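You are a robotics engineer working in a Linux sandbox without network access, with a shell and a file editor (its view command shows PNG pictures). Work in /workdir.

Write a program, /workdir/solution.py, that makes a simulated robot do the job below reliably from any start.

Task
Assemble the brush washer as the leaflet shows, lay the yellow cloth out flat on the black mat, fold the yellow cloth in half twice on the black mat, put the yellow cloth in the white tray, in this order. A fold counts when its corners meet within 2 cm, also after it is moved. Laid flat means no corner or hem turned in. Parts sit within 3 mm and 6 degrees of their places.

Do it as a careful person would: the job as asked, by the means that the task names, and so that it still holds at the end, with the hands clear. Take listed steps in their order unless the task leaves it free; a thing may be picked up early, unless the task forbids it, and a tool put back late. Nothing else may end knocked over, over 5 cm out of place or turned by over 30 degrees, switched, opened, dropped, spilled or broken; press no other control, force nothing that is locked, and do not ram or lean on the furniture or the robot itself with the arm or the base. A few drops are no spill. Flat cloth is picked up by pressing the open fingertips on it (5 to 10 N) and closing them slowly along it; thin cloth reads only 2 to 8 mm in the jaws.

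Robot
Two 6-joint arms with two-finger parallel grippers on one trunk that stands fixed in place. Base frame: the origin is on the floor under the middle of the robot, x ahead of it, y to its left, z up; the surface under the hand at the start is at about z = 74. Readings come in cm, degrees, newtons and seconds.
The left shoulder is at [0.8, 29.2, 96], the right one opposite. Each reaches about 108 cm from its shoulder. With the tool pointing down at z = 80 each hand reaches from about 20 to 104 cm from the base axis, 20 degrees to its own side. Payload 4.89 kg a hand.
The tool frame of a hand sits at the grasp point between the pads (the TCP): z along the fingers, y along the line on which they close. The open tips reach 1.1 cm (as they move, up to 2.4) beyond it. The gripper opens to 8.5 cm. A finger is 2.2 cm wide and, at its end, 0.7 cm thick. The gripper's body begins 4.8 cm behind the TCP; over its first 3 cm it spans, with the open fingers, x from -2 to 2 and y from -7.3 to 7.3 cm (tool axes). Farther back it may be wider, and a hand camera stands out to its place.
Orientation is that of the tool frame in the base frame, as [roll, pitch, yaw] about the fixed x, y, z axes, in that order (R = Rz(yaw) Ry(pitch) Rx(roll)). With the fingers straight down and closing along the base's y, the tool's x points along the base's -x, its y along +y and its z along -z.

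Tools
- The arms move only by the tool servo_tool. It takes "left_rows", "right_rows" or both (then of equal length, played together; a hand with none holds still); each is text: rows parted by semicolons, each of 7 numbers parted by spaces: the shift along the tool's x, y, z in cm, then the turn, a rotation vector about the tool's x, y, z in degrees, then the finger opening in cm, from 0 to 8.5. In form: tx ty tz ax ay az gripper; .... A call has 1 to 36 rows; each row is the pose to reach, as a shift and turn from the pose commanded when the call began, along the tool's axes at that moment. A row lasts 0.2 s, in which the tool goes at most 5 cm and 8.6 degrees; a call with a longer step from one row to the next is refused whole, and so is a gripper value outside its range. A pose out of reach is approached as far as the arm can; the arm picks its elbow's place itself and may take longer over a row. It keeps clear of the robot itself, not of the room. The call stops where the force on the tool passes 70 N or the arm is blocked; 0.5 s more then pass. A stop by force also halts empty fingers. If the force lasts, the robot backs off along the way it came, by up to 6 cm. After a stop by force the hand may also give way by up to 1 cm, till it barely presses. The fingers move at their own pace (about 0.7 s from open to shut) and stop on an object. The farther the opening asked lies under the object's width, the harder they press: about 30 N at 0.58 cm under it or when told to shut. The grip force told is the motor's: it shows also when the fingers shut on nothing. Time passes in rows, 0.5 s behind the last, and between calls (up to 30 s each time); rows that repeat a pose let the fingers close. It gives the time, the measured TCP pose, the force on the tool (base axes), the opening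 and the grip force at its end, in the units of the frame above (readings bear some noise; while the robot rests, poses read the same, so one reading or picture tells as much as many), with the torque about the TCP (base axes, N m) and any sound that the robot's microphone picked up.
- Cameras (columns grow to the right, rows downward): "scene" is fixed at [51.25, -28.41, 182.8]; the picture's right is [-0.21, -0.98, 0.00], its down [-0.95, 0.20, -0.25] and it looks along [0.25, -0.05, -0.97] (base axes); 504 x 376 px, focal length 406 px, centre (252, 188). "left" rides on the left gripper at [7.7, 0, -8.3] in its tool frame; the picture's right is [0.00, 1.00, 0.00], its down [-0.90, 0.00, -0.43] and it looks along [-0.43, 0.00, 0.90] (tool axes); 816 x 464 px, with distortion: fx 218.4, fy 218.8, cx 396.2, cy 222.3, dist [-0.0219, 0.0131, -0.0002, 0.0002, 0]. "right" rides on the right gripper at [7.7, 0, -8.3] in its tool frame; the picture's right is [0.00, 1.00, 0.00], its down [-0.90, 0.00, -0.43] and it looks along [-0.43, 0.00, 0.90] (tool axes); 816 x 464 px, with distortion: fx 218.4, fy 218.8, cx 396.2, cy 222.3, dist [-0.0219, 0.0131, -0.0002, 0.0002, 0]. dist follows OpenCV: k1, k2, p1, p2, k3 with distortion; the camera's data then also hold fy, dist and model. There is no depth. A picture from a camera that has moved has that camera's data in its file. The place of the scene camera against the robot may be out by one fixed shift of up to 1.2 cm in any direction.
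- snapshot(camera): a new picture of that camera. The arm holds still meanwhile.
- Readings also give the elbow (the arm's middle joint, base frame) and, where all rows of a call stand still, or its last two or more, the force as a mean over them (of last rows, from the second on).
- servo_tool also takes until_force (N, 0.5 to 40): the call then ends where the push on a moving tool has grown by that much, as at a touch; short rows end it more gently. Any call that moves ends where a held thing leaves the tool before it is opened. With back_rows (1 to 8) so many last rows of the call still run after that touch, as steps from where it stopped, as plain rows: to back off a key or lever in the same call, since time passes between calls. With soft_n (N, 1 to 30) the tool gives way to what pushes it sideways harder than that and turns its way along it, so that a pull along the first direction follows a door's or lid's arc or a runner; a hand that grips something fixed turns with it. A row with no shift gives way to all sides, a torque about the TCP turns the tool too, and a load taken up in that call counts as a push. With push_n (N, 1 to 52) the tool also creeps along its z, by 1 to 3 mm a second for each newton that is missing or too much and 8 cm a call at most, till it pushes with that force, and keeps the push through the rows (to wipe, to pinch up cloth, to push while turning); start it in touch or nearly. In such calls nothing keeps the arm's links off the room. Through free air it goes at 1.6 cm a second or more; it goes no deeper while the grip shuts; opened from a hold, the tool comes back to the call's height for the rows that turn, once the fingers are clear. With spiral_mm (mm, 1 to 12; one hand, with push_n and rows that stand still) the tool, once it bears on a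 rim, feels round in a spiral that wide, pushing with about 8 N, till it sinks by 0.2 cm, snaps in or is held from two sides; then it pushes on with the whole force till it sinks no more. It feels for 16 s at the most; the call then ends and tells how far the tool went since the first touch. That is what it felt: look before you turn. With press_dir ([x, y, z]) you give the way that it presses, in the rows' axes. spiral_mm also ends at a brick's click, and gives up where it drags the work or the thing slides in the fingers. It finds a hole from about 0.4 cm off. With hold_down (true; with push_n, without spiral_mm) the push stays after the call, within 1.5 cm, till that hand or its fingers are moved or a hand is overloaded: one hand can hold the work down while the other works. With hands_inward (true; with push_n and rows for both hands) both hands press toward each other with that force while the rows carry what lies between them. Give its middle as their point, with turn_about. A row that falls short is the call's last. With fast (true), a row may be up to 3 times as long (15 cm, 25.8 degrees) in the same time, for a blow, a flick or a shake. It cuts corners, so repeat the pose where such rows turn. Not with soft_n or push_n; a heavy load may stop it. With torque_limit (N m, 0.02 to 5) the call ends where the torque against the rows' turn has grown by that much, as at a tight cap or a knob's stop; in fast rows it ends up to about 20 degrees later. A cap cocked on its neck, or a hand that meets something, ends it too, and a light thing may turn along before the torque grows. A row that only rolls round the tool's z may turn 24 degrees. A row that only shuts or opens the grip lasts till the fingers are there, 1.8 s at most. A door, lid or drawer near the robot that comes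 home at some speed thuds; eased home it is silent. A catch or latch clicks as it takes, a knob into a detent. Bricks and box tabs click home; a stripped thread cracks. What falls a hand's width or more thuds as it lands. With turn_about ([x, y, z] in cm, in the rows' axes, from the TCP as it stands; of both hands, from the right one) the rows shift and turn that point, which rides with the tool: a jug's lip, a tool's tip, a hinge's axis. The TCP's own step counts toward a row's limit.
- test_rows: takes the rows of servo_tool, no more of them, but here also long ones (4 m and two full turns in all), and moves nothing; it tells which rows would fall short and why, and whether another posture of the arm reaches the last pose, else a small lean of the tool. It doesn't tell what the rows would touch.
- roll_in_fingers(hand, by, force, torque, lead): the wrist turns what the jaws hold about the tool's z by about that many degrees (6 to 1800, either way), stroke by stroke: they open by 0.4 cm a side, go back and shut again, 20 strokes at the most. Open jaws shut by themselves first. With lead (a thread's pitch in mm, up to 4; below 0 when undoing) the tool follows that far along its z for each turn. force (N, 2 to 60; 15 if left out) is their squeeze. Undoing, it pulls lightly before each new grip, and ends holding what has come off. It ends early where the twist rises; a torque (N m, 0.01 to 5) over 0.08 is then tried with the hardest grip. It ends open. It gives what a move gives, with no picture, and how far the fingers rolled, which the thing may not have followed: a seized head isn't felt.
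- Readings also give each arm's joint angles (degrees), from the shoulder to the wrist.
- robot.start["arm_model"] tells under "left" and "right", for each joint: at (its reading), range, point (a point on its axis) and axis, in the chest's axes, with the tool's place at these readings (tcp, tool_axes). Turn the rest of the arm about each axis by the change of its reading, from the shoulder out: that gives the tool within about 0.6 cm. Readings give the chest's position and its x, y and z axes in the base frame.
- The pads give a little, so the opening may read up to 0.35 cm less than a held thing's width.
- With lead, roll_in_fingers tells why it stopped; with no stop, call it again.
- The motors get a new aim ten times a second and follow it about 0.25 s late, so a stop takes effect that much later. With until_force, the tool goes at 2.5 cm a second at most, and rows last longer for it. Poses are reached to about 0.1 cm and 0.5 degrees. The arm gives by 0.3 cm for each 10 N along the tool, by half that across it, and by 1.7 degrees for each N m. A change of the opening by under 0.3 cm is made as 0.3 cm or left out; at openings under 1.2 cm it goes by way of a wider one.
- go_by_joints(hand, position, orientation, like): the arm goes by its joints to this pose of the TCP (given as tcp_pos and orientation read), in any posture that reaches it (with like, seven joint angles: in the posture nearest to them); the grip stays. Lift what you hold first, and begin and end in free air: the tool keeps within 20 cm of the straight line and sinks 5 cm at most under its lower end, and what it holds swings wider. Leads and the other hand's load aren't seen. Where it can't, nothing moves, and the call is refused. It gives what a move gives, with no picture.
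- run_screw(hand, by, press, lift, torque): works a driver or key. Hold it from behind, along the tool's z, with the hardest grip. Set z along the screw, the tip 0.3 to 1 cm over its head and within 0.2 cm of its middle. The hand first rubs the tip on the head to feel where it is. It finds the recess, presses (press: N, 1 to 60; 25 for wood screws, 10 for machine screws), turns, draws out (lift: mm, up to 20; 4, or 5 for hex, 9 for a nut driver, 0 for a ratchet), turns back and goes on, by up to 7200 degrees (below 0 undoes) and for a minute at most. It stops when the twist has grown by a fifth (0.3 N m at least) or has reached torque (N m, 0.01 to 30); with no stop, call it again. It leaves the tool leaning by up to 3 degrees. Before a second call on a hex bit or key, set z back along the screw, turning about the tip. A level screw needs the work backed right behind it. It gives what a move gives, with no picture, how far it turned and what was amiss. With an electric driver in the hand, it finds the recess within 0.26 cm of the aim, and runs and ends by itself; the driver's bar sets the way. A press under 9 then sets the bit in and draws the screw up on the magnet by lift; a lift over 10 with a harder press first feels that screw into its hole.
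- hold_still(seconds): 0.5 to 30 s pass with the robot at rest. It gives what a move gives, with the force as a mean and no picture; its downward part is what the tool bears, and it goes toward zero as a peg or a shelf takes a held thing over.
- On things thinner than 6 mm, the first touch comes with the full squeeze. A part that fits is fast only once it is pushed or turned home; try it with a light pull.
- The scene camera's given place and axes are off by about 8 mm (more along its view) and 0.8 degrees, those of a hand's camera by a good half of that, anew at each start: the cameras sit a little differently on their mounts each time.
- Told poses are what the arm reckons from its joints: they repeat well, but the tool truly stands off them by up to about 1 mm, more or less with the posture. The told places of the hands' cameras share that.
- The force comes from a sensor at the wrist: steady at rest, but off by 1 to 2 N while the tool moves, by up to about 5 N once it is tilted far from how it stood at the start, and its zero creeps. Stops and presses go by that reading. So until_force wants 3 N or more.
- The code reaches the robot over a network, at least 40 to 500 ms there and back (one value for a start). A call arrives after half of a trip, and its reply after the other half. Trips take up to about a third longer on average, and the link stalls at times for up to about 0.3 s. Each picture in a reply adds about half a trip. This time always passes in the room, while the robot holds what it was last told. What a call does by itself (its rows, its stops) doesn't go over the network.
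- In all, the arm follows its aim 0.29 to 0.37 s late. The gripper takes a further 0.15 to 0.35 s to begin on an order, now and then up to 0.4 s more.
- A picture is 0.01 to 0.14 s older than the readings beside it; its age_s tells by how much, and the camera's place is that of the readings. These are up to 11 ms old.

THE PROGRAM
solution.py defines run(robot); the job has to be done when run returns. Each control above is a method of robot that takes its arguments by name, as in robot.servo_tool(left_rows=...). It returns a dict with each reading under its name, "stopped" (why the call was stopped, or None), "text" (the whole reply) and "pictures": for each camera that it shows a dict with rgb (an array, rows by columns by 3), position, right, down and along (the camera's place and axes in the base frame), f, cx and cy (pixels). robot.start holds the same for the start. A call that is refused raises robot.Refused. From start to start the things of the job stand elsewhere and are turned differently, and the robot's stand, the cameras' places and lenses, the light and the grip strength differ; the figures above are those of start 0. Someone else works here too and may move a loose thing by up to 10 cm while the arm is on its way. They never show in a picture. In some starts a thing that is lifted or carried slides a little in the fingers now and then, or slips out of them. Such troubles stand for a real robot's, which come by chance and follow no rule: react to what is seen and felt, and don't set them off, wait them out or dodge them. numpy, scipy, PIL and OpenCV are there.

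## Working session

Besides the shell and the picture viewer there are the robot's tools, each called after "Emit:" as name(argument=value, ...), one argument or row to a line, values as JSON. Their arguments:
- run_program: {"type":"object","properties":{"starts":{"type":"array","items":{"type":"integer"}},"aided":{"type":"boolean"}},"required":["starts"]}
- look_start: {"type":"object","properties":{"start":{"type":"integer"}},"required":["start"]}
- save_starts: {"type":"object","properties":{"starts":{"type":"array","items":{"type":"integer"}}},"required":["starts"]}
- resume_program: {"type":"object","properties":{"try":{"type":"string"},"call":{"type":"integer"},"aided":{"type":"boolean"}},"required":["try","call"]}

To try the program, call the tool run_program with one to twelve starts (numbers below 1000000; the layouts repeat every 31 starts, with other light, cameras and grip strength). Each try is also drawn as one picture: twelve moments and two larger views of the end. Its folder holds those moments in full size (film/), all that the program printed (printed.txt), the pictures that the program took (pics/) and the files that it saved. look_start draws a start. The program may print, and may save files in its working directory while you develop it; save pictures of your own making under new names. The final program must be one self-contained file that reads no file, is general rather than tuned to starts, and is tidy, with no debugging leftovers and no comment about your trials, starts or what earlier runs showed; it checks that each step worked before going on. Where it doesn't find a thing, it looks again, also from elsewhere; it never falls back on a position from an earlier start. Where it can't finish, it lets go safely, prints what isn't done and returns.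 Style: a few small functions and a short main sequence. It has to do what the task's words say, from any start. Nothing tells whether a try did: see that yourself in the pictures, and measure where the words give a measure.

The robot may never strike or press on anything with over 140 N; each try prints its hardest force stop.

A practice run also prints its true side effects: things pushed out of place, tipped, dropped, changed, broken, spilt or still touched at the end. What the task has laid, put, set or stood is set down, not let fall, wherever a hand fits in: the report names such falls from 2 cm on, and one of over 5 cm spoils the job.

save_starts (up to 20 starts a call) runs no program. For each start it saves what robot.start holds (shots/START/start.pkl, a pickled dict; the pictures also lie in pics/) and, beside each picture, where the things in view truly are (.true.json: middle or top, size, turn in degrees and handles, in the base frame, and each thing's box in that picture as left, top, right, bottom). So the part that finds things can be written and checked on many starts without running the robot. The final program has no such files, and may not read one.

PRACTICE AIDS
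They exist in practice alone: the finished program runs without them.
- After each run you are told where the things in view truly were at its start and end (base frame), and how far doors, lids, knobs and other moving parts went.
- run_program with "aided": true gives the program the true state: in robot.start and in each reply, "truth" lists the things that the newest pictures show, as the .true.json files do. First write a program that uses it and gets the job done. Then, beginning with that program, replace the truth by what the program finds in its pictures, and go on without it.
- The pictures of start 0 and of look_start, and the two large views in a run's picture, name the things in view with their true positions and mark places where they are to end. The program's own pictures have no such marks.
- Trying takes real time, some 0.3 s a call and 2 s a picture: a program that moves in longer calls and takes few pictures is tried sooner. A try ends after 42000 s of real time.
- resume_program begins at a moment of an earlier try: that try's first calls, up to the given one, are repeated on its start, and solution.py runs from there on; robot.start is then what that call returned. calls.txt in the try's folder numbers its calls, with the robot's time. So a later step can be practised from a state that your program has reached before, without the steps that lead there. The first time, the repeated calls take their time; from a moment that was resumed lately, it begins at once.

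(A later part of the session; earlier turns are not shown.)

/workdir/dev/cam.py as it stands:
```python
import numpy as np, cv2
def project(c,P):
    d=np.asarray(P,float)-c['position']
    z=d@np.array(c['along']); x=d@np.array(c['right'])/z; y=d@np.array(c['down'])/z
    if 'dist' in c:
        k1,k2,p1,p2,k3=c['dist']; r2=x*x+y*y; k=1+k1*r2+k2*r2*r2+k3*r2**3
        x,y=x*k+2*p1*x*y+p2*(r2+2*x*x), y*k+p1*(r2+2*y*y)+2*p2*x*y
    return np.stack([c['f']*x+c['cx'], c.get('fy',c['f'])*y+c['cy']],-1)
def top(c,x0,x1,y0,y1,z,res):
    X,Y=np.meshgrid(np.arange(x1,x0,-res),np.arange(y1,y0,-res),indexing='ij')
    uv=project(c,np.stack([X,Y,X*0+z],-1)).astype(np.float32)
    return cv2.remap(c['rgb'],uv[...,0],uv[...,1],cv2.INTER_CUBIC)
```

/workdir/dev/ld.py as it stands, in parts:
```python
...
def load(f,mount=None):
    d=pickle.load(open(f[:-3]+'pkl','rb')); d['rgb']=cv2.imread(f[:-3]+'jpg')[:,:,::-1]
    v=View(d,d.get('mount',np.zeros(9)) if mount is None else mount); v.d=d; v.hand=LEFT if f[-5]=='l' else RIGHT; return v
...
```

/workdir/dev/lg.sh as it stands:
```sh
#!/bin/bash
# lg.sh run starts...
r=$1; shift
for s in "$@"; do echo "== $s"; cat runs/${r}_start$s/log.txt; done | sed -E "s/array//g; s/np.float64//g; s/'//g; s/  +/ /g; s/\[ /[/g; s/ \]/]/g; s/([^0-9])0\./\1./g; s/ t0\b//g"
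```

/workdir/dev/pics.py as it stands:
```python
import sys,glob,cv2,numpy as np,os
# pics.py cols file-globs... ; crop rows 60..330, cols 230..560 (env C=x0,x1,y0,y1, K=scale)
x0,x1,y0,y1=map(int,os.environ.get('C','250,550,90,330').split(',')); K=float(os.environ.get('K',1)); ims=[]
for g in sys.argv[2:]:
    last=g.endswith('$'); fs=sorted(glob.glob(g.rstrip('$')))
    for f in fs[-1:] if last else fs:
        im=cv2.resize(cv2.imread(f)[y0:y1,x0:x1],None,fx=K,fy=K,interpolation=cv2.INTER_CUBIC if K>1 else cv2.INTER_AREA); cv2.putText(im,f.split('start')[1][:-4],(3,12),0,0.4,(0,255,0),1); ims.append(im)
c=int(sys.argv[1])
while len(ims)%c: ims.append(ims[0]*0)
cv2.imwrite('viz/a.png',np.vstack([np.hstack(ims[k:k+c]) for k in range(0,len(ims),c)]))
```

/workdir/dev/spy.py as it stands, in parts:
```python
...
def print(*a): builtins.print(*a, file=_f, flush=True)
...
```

```bash
cd /workdir; for s in 21 24 25 30; do dev/lg.sh 011 $s | sed -n '1p;/^FIT/,$p' | grep -v "^Trying\|spread FAILED" | sed 's/the commanded pose is now the measured one//' | cut -c1-210 | awk '{k=$0; sub(/^#[0-9]+ t[0-9]+ /,"",k); k=substr(k,1,16); c[k]++; if (c[k]<=3 || k !~ /^look|FAIL/) print}'; done
```

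```text
== 21
FIT tank[.02 . .] 0 plate[.02 .14 .1] 0 rest[-.01 .07 .15] 0
#101 t276 look open .33 area .34 sides [20.3 19.7 8.8 18.5] diag [24.7 21.5] z [.1 .1 .1 .1]
#107 t288 pinch_once r w.12 c3[. 1.3 -.8]
 rel B c3[. 1.5 -.5] => 5.6,-.5,.1
#112 t296 fetch 
#114 t300 look open .47 area .46 sides [14.8 14.3 22.6 29.6] diag [27.5 26.8] z [.1 1.7 .1 .1]
#121 t315 pinch_once l w.21 c3[.1 -.4 -.9] | r w.00 c2[.2 2.3 -1.2]
 rel N c2[.2 2.3 -1.2] => 2.3,.2,.1
#129 t329 pinch_once r w.00 c2[.3 2.8 -1.2]
 rel N c2[.3 2.8 -1.2] => 2.8,.3,.1
#137 t343 pinch_once r w.07 c2[.6 1. -.9]
 rel N c2[.6 1. -.9] => 3.7,.5,.1
 rel N c3[.1 -.4 -.9] => -2.1,.2,.1
#143 t357 look open .46 area .46 sides [11.6 16.8 21.7 28.3] diag [26.1 27.8] z [.1 1.7 .1 .1]
#150 t373 pinch_once l w.23 c3[.1 -.3 -.8]
#157 t388 pinch_once r w.00 c2[4.2 2.9 -1.2]
 rel N c2[4.2 2.9 -1.2] => 2.9,4.2,.1
#165 t402 pinch_once r w.21 c2[2.9 .6 .5]
 rel A c3[-.4 -.9 -.2] | c2[3.2 .1 .1] => 1.4,-.6,1.2 | 5.2,.1,1.4
#176 t430 look open .98 area 1.00 sides [29. 29. 28.3 28.8] diag [41.3 40.] z [.1 1.1 1.4 1.2]
#183 t445 pinch_once l w.00 c0[-.1 -2. -1.2] | r w.21 c1[-.3 .1 1.4]
 rel N c0[-.1 -2. -1.2] => 2.0,.1,.1
#191 t459 pinch_once l w.00 c0[-.2 -3. -1.2]
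 rel N c0[-.2 -3. -1.2] => 3.0,.2,.1
#199 t473 pinch_once l w.00 c0[-.3 -3.4 -1.2]
 rel N c0[-.3 -3.4 -1.2] => 3.4,.3,.1
GAVE UP the cloth could not be pinched up
== 24
FIT tank[. -.1 .] 0 plate[-.1 -.1 .1] -1 rest[-.03 -.1 .15] 0
#89 t198 look open .33 area .35 sides [19.8 18.1 9.9 18.7] diag [24.5 21.6] z [.4 .1 .1 .2]
#95 t207 pinch_once r w.23 c3[.2 -.1 -.2]
 rel A c3[.2 -.1 -.2] => .3,-.1,.1
#101 t215 fetch 
#103 t219 look open .45 area .45 sides [25.7 19.8 27.3 6.2] diag [30.7 26.5] z [.6 .4 .1 .1]
#110 t231 pinch_once l w.29 c3[-.5 -.2 -.8] | r w.16 c2[-.2 .1 -.2]
 rel B c3[-.4 -.8 .] | c2[-.2 -. -.6] => 2.8,-.5,1.7 | -.3,1.0,.9
#121 t263 look open .87 area .89 sides [29.1 24.4 26. 28.4] diag [38.2 38.] z [.1 1. .9 1.7]
#128 t275 pinch_once l w.00 c0[. 2.2 -1.] | r w.23 c3[1. -. 1.7]
 rel N c0[. 2.2 -1.] => 2.2,.0,.2
#136 t287 pinch_once l w.16 c0[.1 .2 -.1]
 rel A c0[.1 -. .3] | c3[.9 -.1 1.7] => 2.8,-.7,.6 | 3.6,-.4,1.4
#147 t312 look open .98 area 1.02 sides [29. 28.4 28.2 29.2] diag [40. 41.1] z [.6 1. 1.7 1.4]
#154 t324 pinch_once l w.20 c1[.3 -.1 1.4] | r w.16 c2[-. -. 1.5]
#159 t339 hem_corners [([-.2, -.1, -.1]), ([-.1, -.1, .1])]
 rel A c1[.3 -.1 1.4] c0[.1 -2.9 -.7] | c2[.1 -. 1.5] c3[.1 2.8 -.8] => 2.1,2.0,.9 2.6,2.9,.2 | 6.1,-.6,2.3 7.6,.1,.1
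#168 t353 look open .52 area .52 sides [29.2 14.2 30. 14.3] diag [32.9 32.8] z [.2 .9 2.3 .1]
 PAIRS [1. .3 .7] 1.3 [.5 1.6 2.2] 2.8
#175 t365 pinch_once r w.23 c0[.2 -.1 -.4] c1[-.8 -.1 1.2]
#182 t378 pinch_once l w.23 
#187 t394 hem_corners [([1.8, 12.9, -.8]), ([.2, -. , .3])]
 rel B | c0[.5 . -.1] c1[-.6 . 1.4] c2[.4 3.3 -.6] c3[-1.9 2.8 .4] => | 3.1,-.4,1.0 2.8,-1.8,1.0 3.2,-.1,.1 3.0,-2.3,1.1
#195 t407 look open .26 area .25 sides [14.3 13.9 15.1 13.2] diag [20.2 19.8] z [1. 1. .1 1.1]
 SPREAD 2.4 xy 2.2 [[.5, -.6], [-.3, .6], [.6, -.8], [-.8, .9]]
#201 t418 find_tray tray[.03 -.29 .] .4
#207 t431 pinch_once r w1.12 
 rel N => 
#213 t447 look open .26 area .25 sides [14.2 13.8 14.7 14.5] diag [20.4 20.] z [1.6 2.7 .3 1.7]
 SPREAD 2.9 xy 1.8 [[.3, -.4], [.3, .7], [.2, -.9], [-.7, .7]]
== 25
FIT tank[. .1 .] 0 plate[.1 .1 .1] 0 rest[-.03 . .15] 0
#88 t198 look open .31 area .32 sides [19.2 18.5 10.2 17.] diag [24.6 20.] z [.1 .1 .1 .2]
#95 t212 pinch_once l w.17 c3[-.2 -.1 .]
 rel N c3[-.2 -.1 .] => -1.9,-.0,.1
#99 t219 look open .31 area .31 sides [17.1 18.6 10.2 17.3] diag [24.3 20.] z [.1 .1 .1 .1]
#105 t229 pinch_once r w.24 c3[.6 -. -.1]
 rel B c3[.5 -. -.1] => 1.5,.3,.1
#110 t237 fetch 
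#112 t240 look open .43 area .43 sides [23.4 16.9 24.7 7.8] diag [28.9 24.1] z [.2 .7 .1 .1]
#119 t254 pinch_once l w.24 c3[1.6 -.1 .]
#126 t267 pinch_once r w.24 c2[5.7 1.5 .1]
 rel A c3[1.3 . .4] | c2[5.5 -.6 -.4] => .6,.8,1.7 | 7.2,-.7,1.2
#137 t292 look open .97 area 1.00 sides [28.8 29.5 28.3 27.] diag [41.8 38.5] z [.2 .9 1.2 1.7]
#144 t305 pinch_once l w.00 c0[.2 2.4 -1.1] | r w.24 c3[2. .1 2.4]
 rel N c0[.2 2.4 -1.1] => 2.4,.2,.1
#152 t317 pinch_once l w.00 c0[.2 3.3 -1.1]
 rel N c0[.2 3.3 -1.1] => 3.4,.2,.1
#160 t329 pinch_once l w.00 c0[.2 3.8 -1.2]
 rel N c0[.2 3.8 -1.2] => 3.8,.1,.1
 rel N c3[2. .1 2.5] => 2.2,-1.8,2.6
#166 t341 look open .96 area .99 sides [28.2 29.6 28.2 27.7] diag [41. 39.4] z [.1 .9 1.2 2.6]
#173 t354 pinch_once l w.00 c0[.1 2.8 -1.2] | r w.24 c3[.5 .1 2.5]
 rel N c0[.1 2.8 -1.2] => 2.8,.1,.1
#181 t367 pinch_once l w.00 c0[.1 3.3 -1.1]
 rel N c0[.1 3.3 -1.1] => 3.3,.1,.1
#189 t379 pinch_once l w.00 c0[.1 3.9 -1.1]
 rel N c0[.1 3.9 -1.1] => 3.9,.1,.1
 rel N c3[.5 .1 2.5] => 2.9,-.3,2.3
#195 t390 look open .95 area .99 sides [27.9 29.6 28.4 27.5] diag [40.7 39.5] z [.1 1. 1.1 2.3]
#202 t404 pinch_once l w.00 c0[.2 2.8 -1.2] | r w.24 c3[1. . 2.7]
 rel N c0[.2 2.8 -1.2] => 2.8,.2,.1
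#210 t415 pinch_once l w.00 c0[.1 3.7 -1.1]
 rel N c0[.1 3.7 -1.1] => 3.7,.1,.1
#218 t427 pinch_once l w.00 c0[.1 3.5 -1.1]
 rel N c0[.1 3.5 -1.1] => 3.5,.1,.1
 rel N c3[.9 .1 2.7] => 3.2,-.7,2.2
#224 t439 look open .95 area .99 sides [27.9 29.8 28.6 27.6] diag [40.8 39.7] z [.1 1. 1.1 2.2]
#231 t451 pinch_once l w.00 c0[. 3.1 -1.2] | r w.24 c3[1.1 . 2.7]
 rel N c0[. 3.1 -1.2] => 3.1,.0,.1
#239 t464 pinch_once l w.00 c0[. 3.6 -1.2]
 rel N c0[. 3.6 -1.2] => 3.6,.0,.1
#247 t476 pinch_once l w.10 c0[.7 1.7 -.9]
 STOP #248 stopped in row 23 (left hand): the held thing left the tool; 
 rel N | c3[1. -.1 2.7] => | 2.9,-1.1,1.0
#254 t495 look open .32 area .35 sides [20. 12.1 10.7 23.4] diag [23.4 21.1] z [.1 .1 1. 1.]
#261 t510 pinch_once l w.00 c0[-.4 -2.9 -1.]
 rel N c0[-.4 -2.9 -1.] => 2.9,.4,.1
#269 t522 pinch_once l w.00 c0[-.3 -2.6 -.2]
 rel N c0[-.3 -2.6 -.2] => 3.2,.1,.1
#277 t534 pinch_once l w.00 c0[.4 -1.3 -.4]
 rel N c0[.4 -1.3 -.4] => 3.2,-.5,.1
#281 t541 look open .33 area .35 sides [19.7 19.6 7.8 19.2] diag [24.7 20.9] z [.1 .1 .8 1.]
#288 t555 pinch_once l w.28 c0[.7 -.1 -.1]
#295 t569 pinch_once r w.28 c2[-5.5 -1.9 -.9]
 rel B c0[.4 .1 .3] | c2[-5.6 2.1 .6] => 1.2,-6.8,.7 | 4.1,4.4,2.0
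GAVE UP the cloth is not laid out flat
== 30
FIT tank[. -.03 .] 0 plate[-. .07 .1] 1 rest[-.03 .06 .15] 1
#90 t217 look open .26 area .27 sides [12.1 19.6 9. 20.5] diag [24.4 20.7] z [.1 .1 .1 .2]
#96 t227 pinch_once r w.00 c3[.2 2.7 -1.1]
 rel N c3[.2 2.7 -1.1] => 2.7,.2,.2
#104 t238 pinch_once r w.00 c3[.2 3.3 -1.1]
 rel N c3[.2 3.3 -1.1] => 3.3,.2,.2
#112 t250 pinch_once r w.00 c3[.1 3.8 -1.1]
 rel N c3[.1 3.8 -1.1] => 3.8,.1,.2
#114 t253 fetch FAILED the cloth could not be pinched up
#116 t256 look open .26 area .27 sides [11.9 19.8 8.5 20.5] diag [23.9 21.] z [.1 .1 .1 .2]
#122 t264 pinch_once r w.23 c3[.1 .1 -.6]
 rel A c3[.1 . -.5] => .0,-.2,.1
#128 t273 fetch 
#130 t276 look open .33 area .33 sides [10.8 26.1 6.4 28.2] diag [29.2 27.5] z [.1 1.6 .4 .1]
#137 t289 pinch_once l w.33 c3[2.5 -.5 -.7]
#139 t296 pinch_once FAILED a hand fell short of its pose
 rel N c3[2.6 -.2 -.6] => -2.0,2.3,.1
#143 t306 look open .33 area .33 sides [11.5 25.8 6.3 28.1] diag [29. 27.5] z [.1 1.7 .4 .1]
#150 t319 pinch_once l w.26 c3[-.1 -.1 -.3]
#152 t326 pinch_once FAILED a hand fell short of its pose
 rel N c3[-.1 -.1 -.2] => -2.0,-.0,.1
#156 t335 look open .33 area .33 sides [11.3 25.9 6.4 28.] diag [28.8 27.6] z [.1 1.7 .4 .1]
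#163 t348 pinch_once l w.36 c3[1.1 -.1 -.2]
#165 t355 pinch_once FAILED a hand fell short of its pose
 rel N c3[1.1 -.1 -.] => -1.7,1.0,.1
#176 t378 pinch_once l w.33 c3[-.7 -.4 -.9]
 rel N c3[-.7 -.3 -.8] => -2.0,-.3,.1
#189 t406 pinch_once l w.43 c3[3. -.8 -.5]
 rel N c3[2.9 -.7 -.2] => -1.7,2.8,.1
#202 t435 pinch_once l w.23 c3[-.4 -.1 -.2]
 rel N c3[-.4 -. -.1] => -1.9,-.4,.1
#208 t450 look open .32 area .32 sides [14.7 21.5 6.5 28.6] diag [29.5 23.9] z [.1 1.8 .3 .1]
#215 t464 pinch_once l w.40 c3[.9 -.1 -.2]
#222 t478 pinch_once r w.23 c2[-.9 1.5 -.5]
 rel B c3[.6 . .2] | c2[-1.5 1.3 .5] => 2.1,.2,2.1 | -.5,4.1,.1
GAVE UP the cloth is not laid out flat
```

```bash
cd /workdir; cat dev/exp4.py | sed -n 1,200p | grep -n "def pinch" -A28 | head -70; ls runs/011_start20 | head -150 | grep jpg | tr '\n' ' '
```

```text
24:def pinch1(g, T, tag, margin=0.9, force=7):
25-    """T: hand -> (edge point, inward heading, depth, camera heading)"""
26-    P = {}; w = max(t[2] for t in T.values()) + margin
27-    for h, (c, hin, D, cam) in T.items():
28-        p = flat(c) + unit(hin)*(D-w/2)
29-        R, l = leaned(h, p + unit(hin)*w/2, cam-180, lim=80.5)
30-        P[h] = (p, R, unit(hin)); print('  pinch', h, p, round(cam), l)
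31-    g.path([{h: (tip(p, R)-R.apply([0, 0, 7]), R, w) for h, (p, R, u) in P.items()}, {h: (tip(p+UP*0.9, R, w), R, w) for h, (p, R, u) in P.items()}])
32-    g.play({h: [(g.pos(h), g.rot(h), w)]*2 for h in T}, push_n=force)
33-    for k in range(3):
34-        w = min(g.r[h+'_grip_width'] for h in T)
35-        ws = list(np.arange(w-0.45, 1.15, -0.45)) + [0, 0, 0]
36-        r = g.play({h: [(g.pos(h) + P[h][2]*(w-max(x, 0.4))/2, g.rot(h), x) for x in ws] for h in T}, push_n=force)
37-        if not r['stopped']: break
38-    for k in range(3):
39-        if not g.move({h: (g.pos(h)+g.rot(h).apply([0, 0, tp(g, h)[2]-Z-2.0]), None, 0) for h in T}, step=1.5)['stopped']: break
40-    held(g, 'up', T)
41-    for h in T: snap(g, h, tag+'_up')
42:def pinch(g, plan, tag, hands=B, margin=0.9):
43-    T = plan(); todo = list(hands)
44-    for k in range(3):
45-        pinch1(g, {h: T[h] for h in todo}, tag, margin)
46-        todo = [h for h in hands if g.r[h+'_grip_width'] < 0.09]
47-        if not todo: return T
48-        print('MISS', todo); g.move({h: (None, None, 4) for h in todo}); N = plan(); T.update({h: N[h] for h in todo})
49-def release(g, out, tag, w=4.5):
50-    """out: hand -> heading away from the cloth"""
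51-    held(g, 'laid', out); C0 = corners(g); t0 = {h: tp(g, h) for h in out}
52-    for h in out: snap(g, h, tag+'_laid')
53-    g.play({h: [(g.pos(h)+unit(a)*(x-0.3)/2, g.rot(h), x) for x in np.arange(1.3, w+0.1, 0.8)] for h, a in out.items()})
54-    g.move({h: (g.pos(h)+g.rot(h).apply([0,0,-7])+unit(a)*0.5, None) for h, a in out.items()}, step=2)
55-    C = corners(g)
56-    for h, a in out.items():
57-        snap(g, h, tag+'_after')
58-        print('   released', h[0], *['c%d out %.1f side %.1f z %.1f' % (i, (C[i]-t0[h])@unit(a), (C[i]-t0[h])@unit(a+90), C[i][2]-Z) for i in range(4) if np.linalg.norm(C0[i]-t0[h]) < 6])
59-def look(g, c, tag):
60-    g.move({h: (g.pos(h)+UP*max(0, 90-g.pos(h)[2])+unit(head(SHOULDER[h]-g.pos(h)))*3, None) for h in B})
61-    g.move({L: ([58,8,100], down(-90)), Rr: ([c[0]+7,c[1],102], down(0,-8), 8.5)}, hold=1, step=5); snap(g, Rr, tag+'_look'); g.log('LOOK '+tag)
62-def pair(p, axis, span, z, twist, v=0):
63-    """left tip at p, right tip at span along heading axis; cameras outward, turned by twist toward heading axis+90"""
64-    p = flat(p)+UP*z; tl, tr = twist if isinstance(twist, tuple) else (twist, twist)
65-    return {L: pose(L, p, axis+180-tl, axis if abs(wrap(axis)) > 30 else -45, v), Rr: pose(Rr, p+unit(axis)*span, axis+tr, axis+180, v)}
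66-def turn(p0, a0, p1, a1, span, z0, z1, t0, t1, v=0):
67-    return [pair(np.array(p0)*(1-s)+np.array(p1)*s, a0+(a1-a0)*s, span, z0+(z1-z0)*s, t0+(t1-t0)*s, v) for s in (0.25, 0.5, 0.75, 1)]
68-def stretch(g, axis, most):
69-    span = np.linalg.norm(tp(g, L)-tp(g, Rr))
70-    g.move({Rr: (g.pos(Rr)+unit(axis)*(most-span), None, 0)}, step=0.4, until_force=3)
000_start_r.jpg 001_start_r.jpg 002_start_r.jpg 003_start_r.jpg 004_start_r.jpg 005_start_r.jpg 006_start_l.jpg 007_start_l.jpg 008_start_l.jpg 009_start_l.jpg 010_start_l.jpg 011_search_r.jpg 012_search_r.jpg 013_pick_r.jpg 014_inspect_l.jpg 015_inspect_l.jpg 016_pick_l.jpg 017_inspect_l.jpg 018_inspect_l.jpg 019_pick_l.jpg 020_search_l.jpg 021_search_l.jpg 022_inspect_l.jpg 023_inspect_l.jpg 024_pick_l.jpg 025_inspect_l.jpg 026_inspect_l.jpg 027_pick_l.jpg 028_inspect_l.jpg 029_inspect_l.jpg 030_look_r.jpg 031_pinch_r.jpg 032_rel_r.jpg 033_look_r.jpg 034_pinch_l.jpg 035_pinch_r.jpg 036_pinch_r.jpg 037_rel_l.jpg 038_rel_r.jpg 039_look_r.jpg 040_pinch_l.jpg 041_pinch_r.jpg 042_rel_l.jpg 043_rel_r.jpg 044_look_r.jpg 045_pinch_l.jpg 046_pinch_r.jpg 047_rel_l.jpg 048_rel_r.jpg 049_look_r.jpg 050_pinch_l.jpg 051_pinch_r.jpg 052_rel_l.jpg 053_rel_r.jpg 054_look_r.jpg 055_pinch_l.jpg 056_pinch_r.jpg 057_rel_l.jpg 058_rel_r.jpg 059_look_r.jpg 060_pinch_l.jpg 061_pinch_r.jpg 062_pinch_l.jpg 063_pinch_l.jpg 064_look_r.jpg 065_pinch_l.jpg 066_pinch_r.jpg 067_pinch_l.jpg 068_pinch_l.jpg 069_look_r.jpg 070_pinch_l.jpg 071_pinch_r.jpg 072_pinch_l.jpg 073_pinch_l.jpg 
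```

```bash
cd /workdir; S=300 FLOW=1 python3 dev/sheet.py 'look' 6 runs/011_start20 runs/011_start24 runs/011_start13 && echo ok
```

```text
ok
```

View /workdir/viz/a.png

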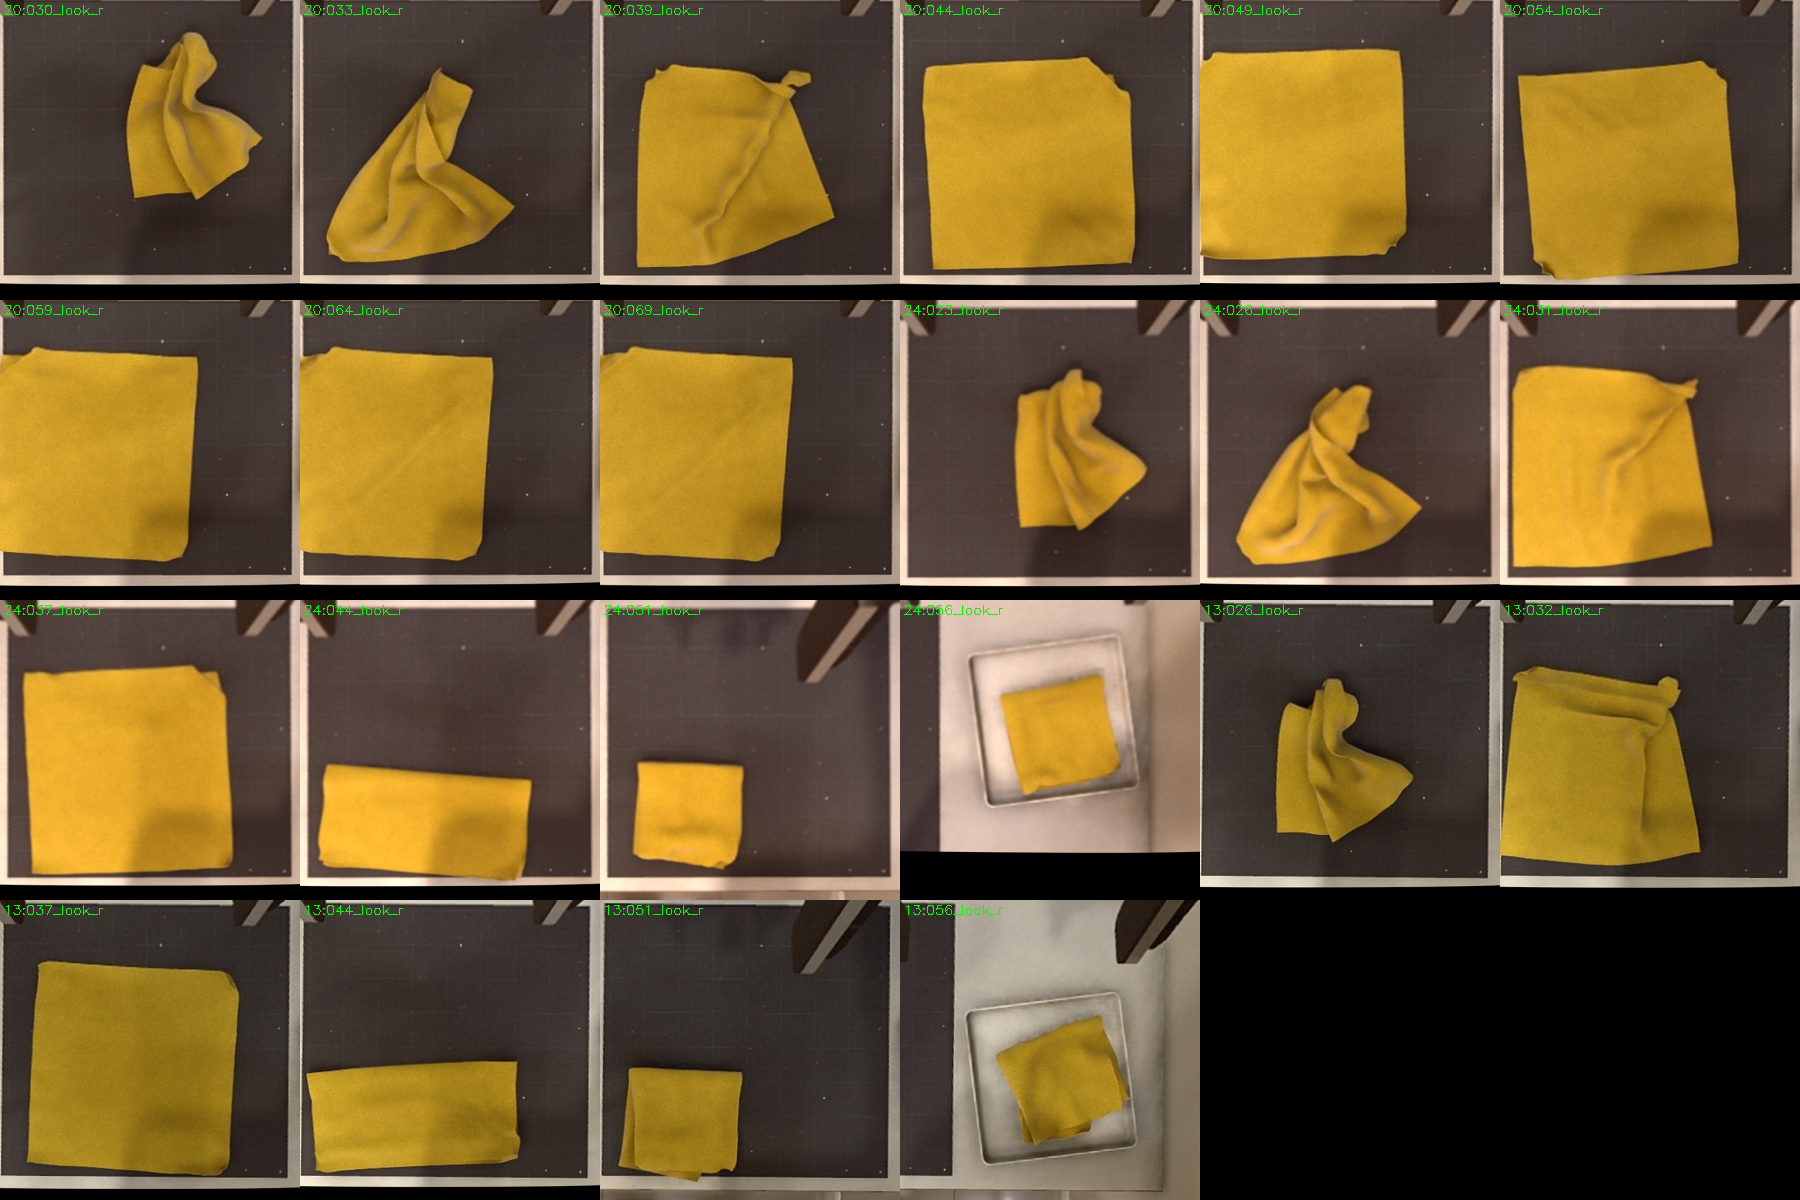

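```bash
cd /workdir; C=326,466,130,270 K=2.1 python3 dev/pics.py 6 'runs/011_start20/*_rel_*.jpg' 'runs/011_start6/*_rel_*.jpg' 'runs/011_start13/*_rel_*.jpg' 
```

```text
(no output)
```

View /workdir/viz/a.png

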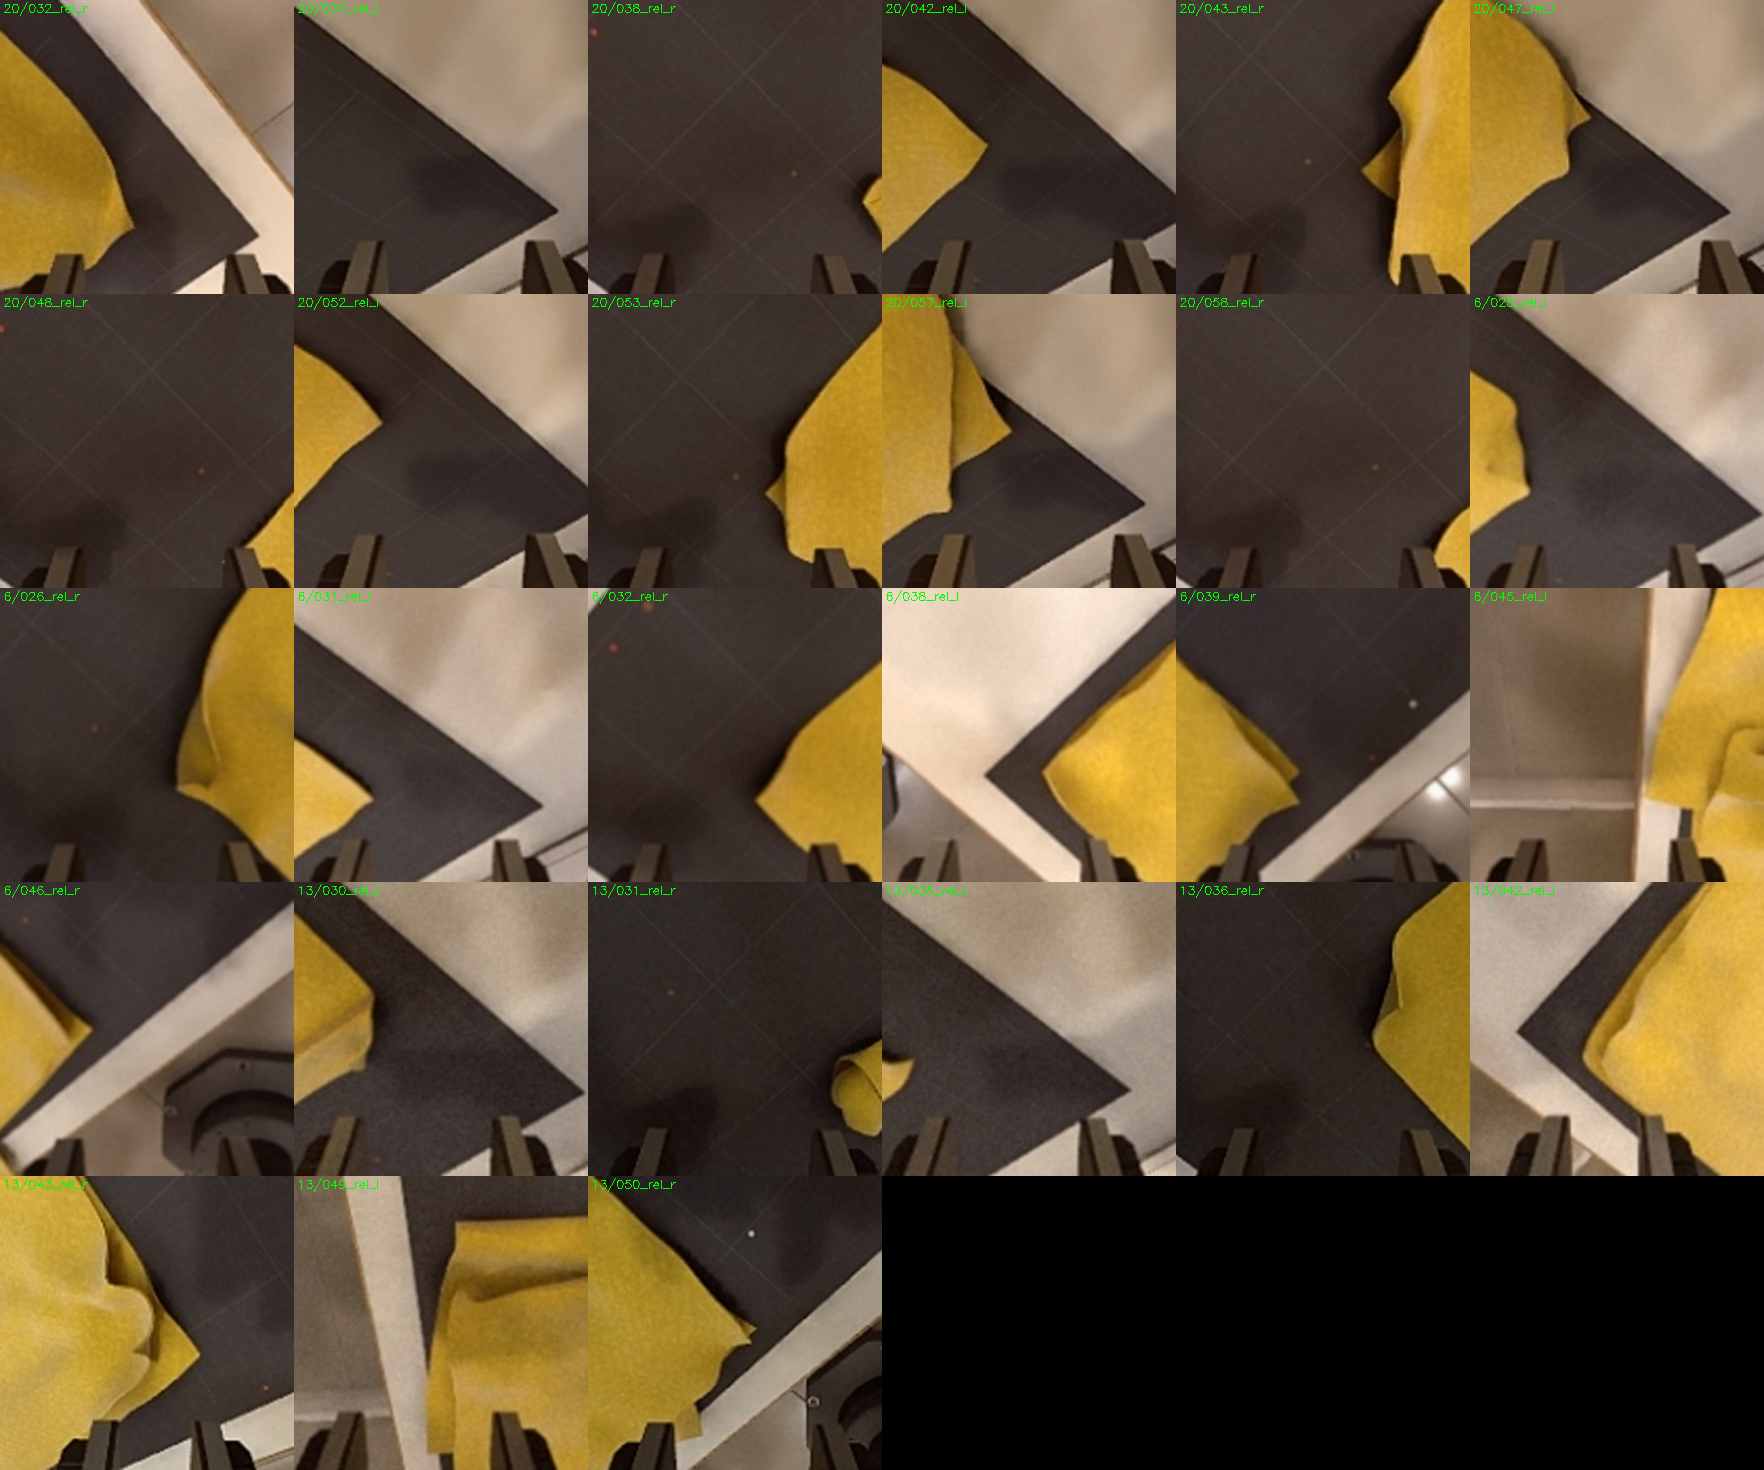

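```bash
cd /workdir; ls runs/011_start25 | grep -v "jpg\|pkl"; sed -n '138,146p' runs/011_start25/calls.txt | cut -c1-260; ls runs | sed 's/_start.*//' | uniq -c | tr '\n' ' '; for r in 007 008 009; do echo $r; cat runs/${r}_start*/log.txt 2>/dev/null | grep -c MISS; cat runs/${r}_start*/log.txt | grep -c " pinch "; done; head -30 runs/009_start*/log.txt | head -40 | cut -c1-200
```

```text
calls.txt
film
film.png
log.txt
pics
printed.txt
solution.py
138 297.9 s servo_tool
139 298.1 s snapshot
140 298.3 s snapshot
141 299.5 s servo_tool
142 300.7 s servo_tool
143 303.9 s servo_tool
144 305.1 s servo_tool
145 306.7 s servo_tool
146 308.3 s servo_tool
      1 003       1 004       4 005      12 006      12 007      12 008      12 009      12 010      12 011 007
32
84
008
20
109
009
31
131
==> runs/009_start11/log.txt <==
VARIANT C 11
#5 t=8 real=29 LOOK heap 
      [[80.4, -24.8, 74.5], [82.6, -31.8, 74.3], [67.5, -32.2, 74.3], [71.9, -15.2, 74.3]] open 0.32 top 80.6
  pinch left [ 72.51 -17.42  74.2 ] 75 0
  pinch right [ 68.94 -31.23  74.2 ] -105 0
   up l w0.21 z75.73 c3[ 1.8 -0.5  1. ]
   up r w0.25 z75.87 c2[1.3 1.2 0.4]
stopped stopped in row 15 (right hand): the force on the tool changed by as much as was asked; the commanded pose now lies on the row's line, as far along as the tool got
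#13 t=28 real=293 stretch span 18.8 
      [[69.2, -17.2, 78.0], [70.5, -36.0, 79.8], [67.9, -42.2, 104.8], [67.5, -14.8, 104.1]] open 0.11 top 106.8
   hang l w0.21 z105.41 c3[ 1.6 -0.6  1.1]
   hang r w0.25 z105.23
   laid l w0.21 z75.59 c3[ 1.5 -1.   0.7]
   laid r w0.25 z74.82
   released l c3 out -2.1 side 1.8 z 1.4
   released r
#23 t=47 real=496 LOOK r1 
      [[60.7, -16.0, 74.3], [62.5, -38.8, 75.0], [84.9, -41.6, 74.5], [83.2, -16.3, 75.5]] open 0.78 top 77.1
  pinch left [ 61.5  -16.82  74.2 ] 224 0
  pinch right [ 82.38 -17.1   74.2 ] -46 0
stopped stopped in row 9 (left hand): the arm was blocked (hand on the other arm); the commanded pose is now the measured one
   up l w0.25 z75.87 c0[-0.4  0.   0.2]
   up r w0.00 z75.85 c3[0.7 0.8 1.4]
MISS ['right']
  pinch right [ 80.85 -19.37  74.2 ] -48 0
   up r w0.00 z76.00 c3[-0.   1.4  1.6]
MISS ['right']
  pinch right [ 80.56 -19.18  74.2 ] -47 0
   up r w0.00 z75.63 c3[-0.5  1.2  1.2]
MISS ['right']

==> runs/009_start13/log.txt <==
VARIANT A 2
#5 t=6 real=22 LOOK heap 
      [[77.1, -28.9, 74.3], [84.1, -30.0, 74.3], [72.6, -41.5, 74.3], [65.3, -22.8, 74.3]] open 0.33 top 79.9
  pinch left [ 67.1  -24.24  74.2 ] 111 0
  pinch right [ 73.2  -39.87  74.2 ] -69 0
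   up l w0.00 z75.70 c3[ 1.3 -0.4  0.3]
   up r w0.25 z75.85 c2[ 3.4  0.4 -0.4]
```

```bash
cd /workdir; cat dev/mock3.py; python3 - <<'E'
import pickle,glob,numpy as np
for f in sorted(glob.glob('runs/011_start25/*pinch_l.pkl'))[:6]+sorted(glob.glob('runs/011_start25/*pinch_r.pkl'))[:4]:
    d=pickle.load(open(f,'rb')); r=d['readings']; h='left' if f.endswith('l.pkl') and '_l.' in f else 'right'
    print(f[-16:], r[h+'_orientation'], r[h+'_ft_force'], r[h+'_moment'], r[h+'_grip_width'])
E
```

```text
exec(open('/workdir/dev/mock2.py').read().split("if __name__")[0])
for k in sys.argv[1:]:
    m=setup(k); mat=np.array(m.T['black mat']['top']); st={'n':0}
    S.Washer.assemble=lambda w:0; fp=S.find_part
    def rect(x0,x1,y0,y1):
        c=np.array([[x0,y0,0],[x1,y0,0],[x1,y1,0],[x0,y1,0]],float)+mat; return np.vstack([np.linspace(c[i],c[(i+1)%4],300) for i in range(4)])
    def sil(view,centre,reach,z=0):
        if reach==28: st['n']+=1; st['P']=[rect(-12,4,-7,8),rect(-18,8,-7,18),rect(-18.5,10.8,-10.3,19),rect(-18,-3.5,-10.3,19),rect(-18,-3.5,0,14.5),rect(-7,7,-43,-29)][min(st['n']-1,5)]
        if reach==6: return rect(-18,-3,-10.3,19) if st['n']==3 else rect(-18,-3,0,14.5)
        return st['P']
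    S.silhouette=sil; m.held=0.4; S.print('== start',k); S.run(m); S.print('time',round(m.t))
/024_pinch_l.pkl [-180.0, 0.1, 41.9] [-0.2, 0.3, -0.3] [-0.04, -0.05, 0.01] 4.3
/029_pinch_l.pkl [179.9, 0.1, 45.8] [-0.7, 1.6, 0.1] [-0.24, -0.1, 0.02] 4.03
/034_pinch_l.pkl [-180.0, 0.3, -132.4] [-0.3, 0.8, -0.1] [-0.11, -0.04, 0.01] 4.3
/036_pinch_l.pkl [-179.8, -0.4, -131.9] [-0.5, 1.1, 0.0] [-0.16, -0.07, 0.02] 4.58
/037_pinch_l.pkl [179.9, 0.1, -131.9] [0.1, 0.7, 0.1] [-0.08, 0.01, 0.01] 5.04
/039_pinch_l.pkl [-179.8, 0.3, -129.8] [-0.1, 0.6, -0.5] [-0.08, -0.01, 0.01] 4.03
/026_pinch_r.pkl [179.9, -0.2, -138.0] [0.1, -0.6, 0.2] [0.08, 0.03, 0.01] 4.17
/030_pinch_r.pkl [180.0, 0.1, -36.1] [-0.1, -0.4, 0.6] [0.05, -0.01, 0.02] 4.2
/035_pinch_r.pkl [180.0, 0.0, -32.1] [-0.2, -0.4, 0.5] [0.06, -0.02, 0.0] 4.23
/040_pinch_r.pkl [180.0, -0.1, -40.2] [-0.2, -0.3, 0.2] [0.05, -0.03, 0.0] 4.23
```

```bash
cd /workdir; cat src/20_parts_vision.py | sed -n 1,140p
```

```text
# ---------------------------------------------------------------- finding the washer's parts

def lightness(rgb):
    return np.log(rgb.mean(-1) + 10)


def tealness(rgb):
    return np.clip((rgb[..., 1] - rgb[..., 0]) / (rgb[..., 1] + 20), 0, 0.3)


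def orangeness(rgb):
    return np.clip((rgb[..., 0] - 1.5 * rgb[..., 1]) / (rgb[..., 0] + 20), 0, 0.2)


class Part:
    """A rigid part made of boxes (x0, x1, y0, y1, z0, z1) about the middle of its foot.

    `pattern` holds the patches (x0, x1, y0, y1, value) that `shade` shows on the plane at height `face`.
    """

    def __init__(self, name, boxes, shade, face, pattern, symmetry):
        self.name, self.shade, self.face, self.pattern, self.symmetry = name, shade, face, pattern, symmetry
        self.boxes = np.array(boxes, float).reshape(-1, 3, 2)
        self.size = np.ptp(self.boxes, axis=(0, 2))
        points, along = [], []
        for box, k, sides in itertools.product(self.boxes, range(3), itertools.product((0, 1), repeat=2)):
            a, b = np.eye(3)[[(k + 1) % 3, (k + 2) % 3]]
            start = a * box[(k + 1) % 3, sides[0]] + b * box[(k + 2) % 3, sides[1]]
            p = start + np.arange(box[k, 0] + 0.2, box[k, 1] - 0.1, 0.3)[:, None] * np.eye(3)[k]
            filled = sum(self.distance(p + 0.01 * (i * a + j * b)) <= 0 for i in (-1, 1) for j in (-1, 1))
            points += list(p[filled % 2 == 1])
            along += [np.eye(3)[k]] * int((filled % 2).sum())
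        self.edges, self.along = np.array(points), np.array(along)

    def distance(self, points):
        out = np.maximum(self.boxes[..., 0] - points[:, None], points[:, None] - self.boxes[..., 1])
        return np.linalg.norm(np.maximum(out, 0), axis=2).min(1)

    def hides(self, points, eye):
        """Which points the part hides from the eye; both in the part's own frame."""
        t = (self.boxes[None] - points[:, None, :, None]) / (eye - points + 1e-9)[:, None, :, None]
        enter, leave = np.maximum(t.min(3).max(2), 0.004), t.max(3).min(2)
        return (leave > enter + 0.001).any(1)


BASE = Part('base', [(-5.5, 5.5, -3.4, 3.4, 0, 1), (-5.5, 5.5, -3.4, -2.73, 1, 2.2), (-5.5, 5.5, 2.73, 3.4, 1, 2.2),
                     (-5.5, -4.73, -2.73, 2.73, 1, 2.2), (0.73, 2.6, -2.73, 2.73, 1, 2.2),
                     (4.06, 5.5, -2.73, 2.73, 1, 2.2)], lightness, 2.2,
            [(-5.8, 5.8, -3.7, 3.7, 0.5), (-5.5, 5.5, -3.4, 3.4, 0), (-4.7, 0.7, -2.7, 2.7, -0.7),
             (-4, 0, -2, 2, -0.3), (2.6, 4.1, -2.7, 2.7, -0.8)], 360)
TANK = Part('tank', [(-2.7, 2.7, -2.7, 2.7, 0, 0.3), (-2.7, 2.7, -2.7, -2.4, 0.3, 4.4), (-2.7, 2.7, 2.4, 2.7, 0.3, 4.4),
                     (-2.7, -2.4, -2.4, 2.4, 0.3, 4.4), (2.4, 2.7, -2.4, 2.4, 0.3, 4.4)], tealness, 4.4,
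            [(-3.5, 3.5, -3.5, 3.5, 0), (-2.7, 2.7, -2.7, 2.7, 1)], 90)
PLATE = Part('plate', [(-2.3, 2.3, -2.3, 2.3, 0, 0.45), (-0.3, 0.3, -0.8, 0.8, 0.45, 5.8), (-1.95, -0.8, -2, 2, 0.45, 0.5),
                       (0.8, 1.95, -2, 2, 0.45, 0.5)], lightness, 0.5,
             [(-3, 3, -3, 3, -0.2), (-2.3, 2.3, -2.3, 2.3, 0), (-2, 2, -2.1, 2.1, -1), (-0.8, 0.8, -2.1, 2.1, 0),
              (-0.8, 0.8, -0.9, 0.9, -0.7)], 180)
REST = Part('rest', [(-0.7, 0.7, -2.7, 2.7, 0, 3.3)] + [(-0.7, 0.7, y - 0.35, y + 0.35, 3.3, 4.1)
                                                        for y in (-2.35, -0.78, 0.78, 2.35)], orangeness, 3.6,
            [(-1.8, 1.8, -3.6, 3.6, 0), (-0.7, 0.7, -2.7, 2.7, 1)], 180)
PARTS = (BASE, TANK, PLATE, REST)
TRAY = Part('tray', [(-11, 11, y - 0.2, y + 0.2, 0, 2) for y in (-10.8, 10.8)]
            + [(x - 0.2, x + 0.2, -10.6, 10.6, 0, 2) for x in (-10.8, 10.8)], lightness, 2.0,
            [(-11, 11, -11, 11, 1), (-10.55, 10.55, -10.55, 10.55, -0.6), (-9.9, 9.9, -9.9, 9.9, np.nan)], 90)


def match_pattern(part, views, low, high, foot=TABLE_Z):
    """The best places of the part's pattern between two corners, each as (match, position, heading)."""
    plan = Plan(np.array(low[:2]) - 5, np.array(high[:2]) + 5, foot + part.face, 0.15)
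    maps = [(part.shade(rgb), seen) for rgb, seen in map(plan.draw, views)]
    count = sum(seen.astype(np.float32) for _, seen in maps)
    if part.shade is lightness:
        blur = lambda m: cv2.GaussianBlur(m.astype(np.float32), (0, 0), 25)
        maps = [(m - blur(m * seen) / (blur(seen) + 1e-3), seen) for m, seen in maps]
    image = (sum(m * seen for m, seen in maps) / np.maximum(count, 1)).astype(np.float32)
    allowed = (count > 0) & (plan.points[..., :2] >= low[:2]).all(2) & (plan.points[..., :2] <= high[:2]).all(2)
    n = int(np.hypot(*part.pattern[0][1:4:2]) / plan.cell)
    x, y = np.mgrid[-n:n + 1, -n:n + 1] * plan.cell
    turns, matches = range(0, part.symmetry, 5), []
    for turn in turns:
        (c, s, _), pattern = unit(turn), np.full(x.shape, np.nan, np.float32)
        u, v = c * x + s * y, c * y - s * x
        for x0, x1, y0, y1, value in part.pattern:
            pattern[(u > x0) & (u < x1) & (v > y0) & (v < y1)] = value
        window = np.isfinite(pattern) / np.isfinite(pattern).sum()
        pattern = np.nan_to_num((pattern - np.nanmean(pattern)) / np.nanstd(pattern))
        spread = cv2.filter2D(image ** 2, -1, window) - cv2.filter2D(image, -1, window) ** 2
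        matches.append(cv2.filter2D(image, -1, pattern * window) / np.sqrt(np.maximum(spread, 0) + 0.02 ** 2))
    best, which = np.max(matches, 0) * allowed, np.argmax(matches, 0)
    tops = np.argwhere((best == cv2.dilate(best, np.ones((11, 11)))) & (best > 0.3))
    return sorted(((best[i, j], at_height(plan.points[i, j], foot), turns[which[i, j]]) for i, j in tops),
                  key=lambda top: -top[0])[:12]


def fit_edges(part, views, position, rotation, span, others=()):
    """Shift and turn the part till its edges lie on edges in the views: (support, position, rotation)."""
    grid = np.array(list(itertools.product(np.linspace(-1, 1, 13), repeat=3)))
    for width in (span, span / 4):
        total, support = np.zeros(len(grid)), []
        for view in views:
            points = rotation.apply(part.edges) + position
            shown = view.clear(view.pixels(points), 4)
            for thing, p, r in [(part, position, rotation), *others]:
                shown &= ~thing.hides(r.inv().apply(points - p), r.inv().apply(view.eye - p))
            if shown.sum() < 8:
                continue
            points = points[shown]
            uv, normals = view.normals(points, rotation.apply(part.along[shown]))
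            moves = [unit(0), unit(90), np.cross(UP, points - position) / 3]
            slope = np.array([((view.pixels(points + width * m) - uv) * normals).sum(1) for m in moves])
            offsets, rgb = view.profiles(uv, normals, 20)
            rgb = cv2.GaussianBlur(np.log(rgb + 15), (1, 3), 0)
            step = np.linalg.norm(rgb[:, 3:] - rgb[:, :-3], axis=2)
            strength = np.sqrt(step / (step + 0.5)).astype(np.float32)
            columns = (2 * (grid @ slope - offsets[0]) - 1.5).astype(np.float32)
            rows = np.broadcast_to(np.arange(len(uv), dtype=np.float32), columns.shape).copy()
            total += cv2.remap(strength, columns, rows, cv2.INTER_CUBIC, borderMode=cv2.BORDER_REPLICATE).sum(1)
            middle = strength.shape[1] // 2
            support += list(strength[:, middle - 1:middle + 1].mean(1) > np.median(strength, axis=1) * 1.3)
        if not support:
            return 0, position, rotation
        change = grid[total.argmax()] * width
        position, rotation = position + at_height(change, 0), spin(np.degrees(change[2] / 3)) * rotation
    return np.mean(support), position, rotation


def find_part(part, views, low, high, others=()):
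    """The standing part's likeliest pose between two corners: (confidence, position, rotation)."""
    found = [(0, None, None)]
    for match, position, turn in match_pattern(part, views, low, high):
        if all(thing.distance(r.inv().apply([position - p]))[0] > part.size[:2].min() / 2 for thing, p, r in others):
            support, position, rotation = fit_edges(part, views, position, spin(turn), 0.6, others)
            found.append((support * 0.7 + match * 0.3, position, rotation))
            if found[-1][0] > 0.8:
                break
    return max(found, key=lambda f: f[0])
```

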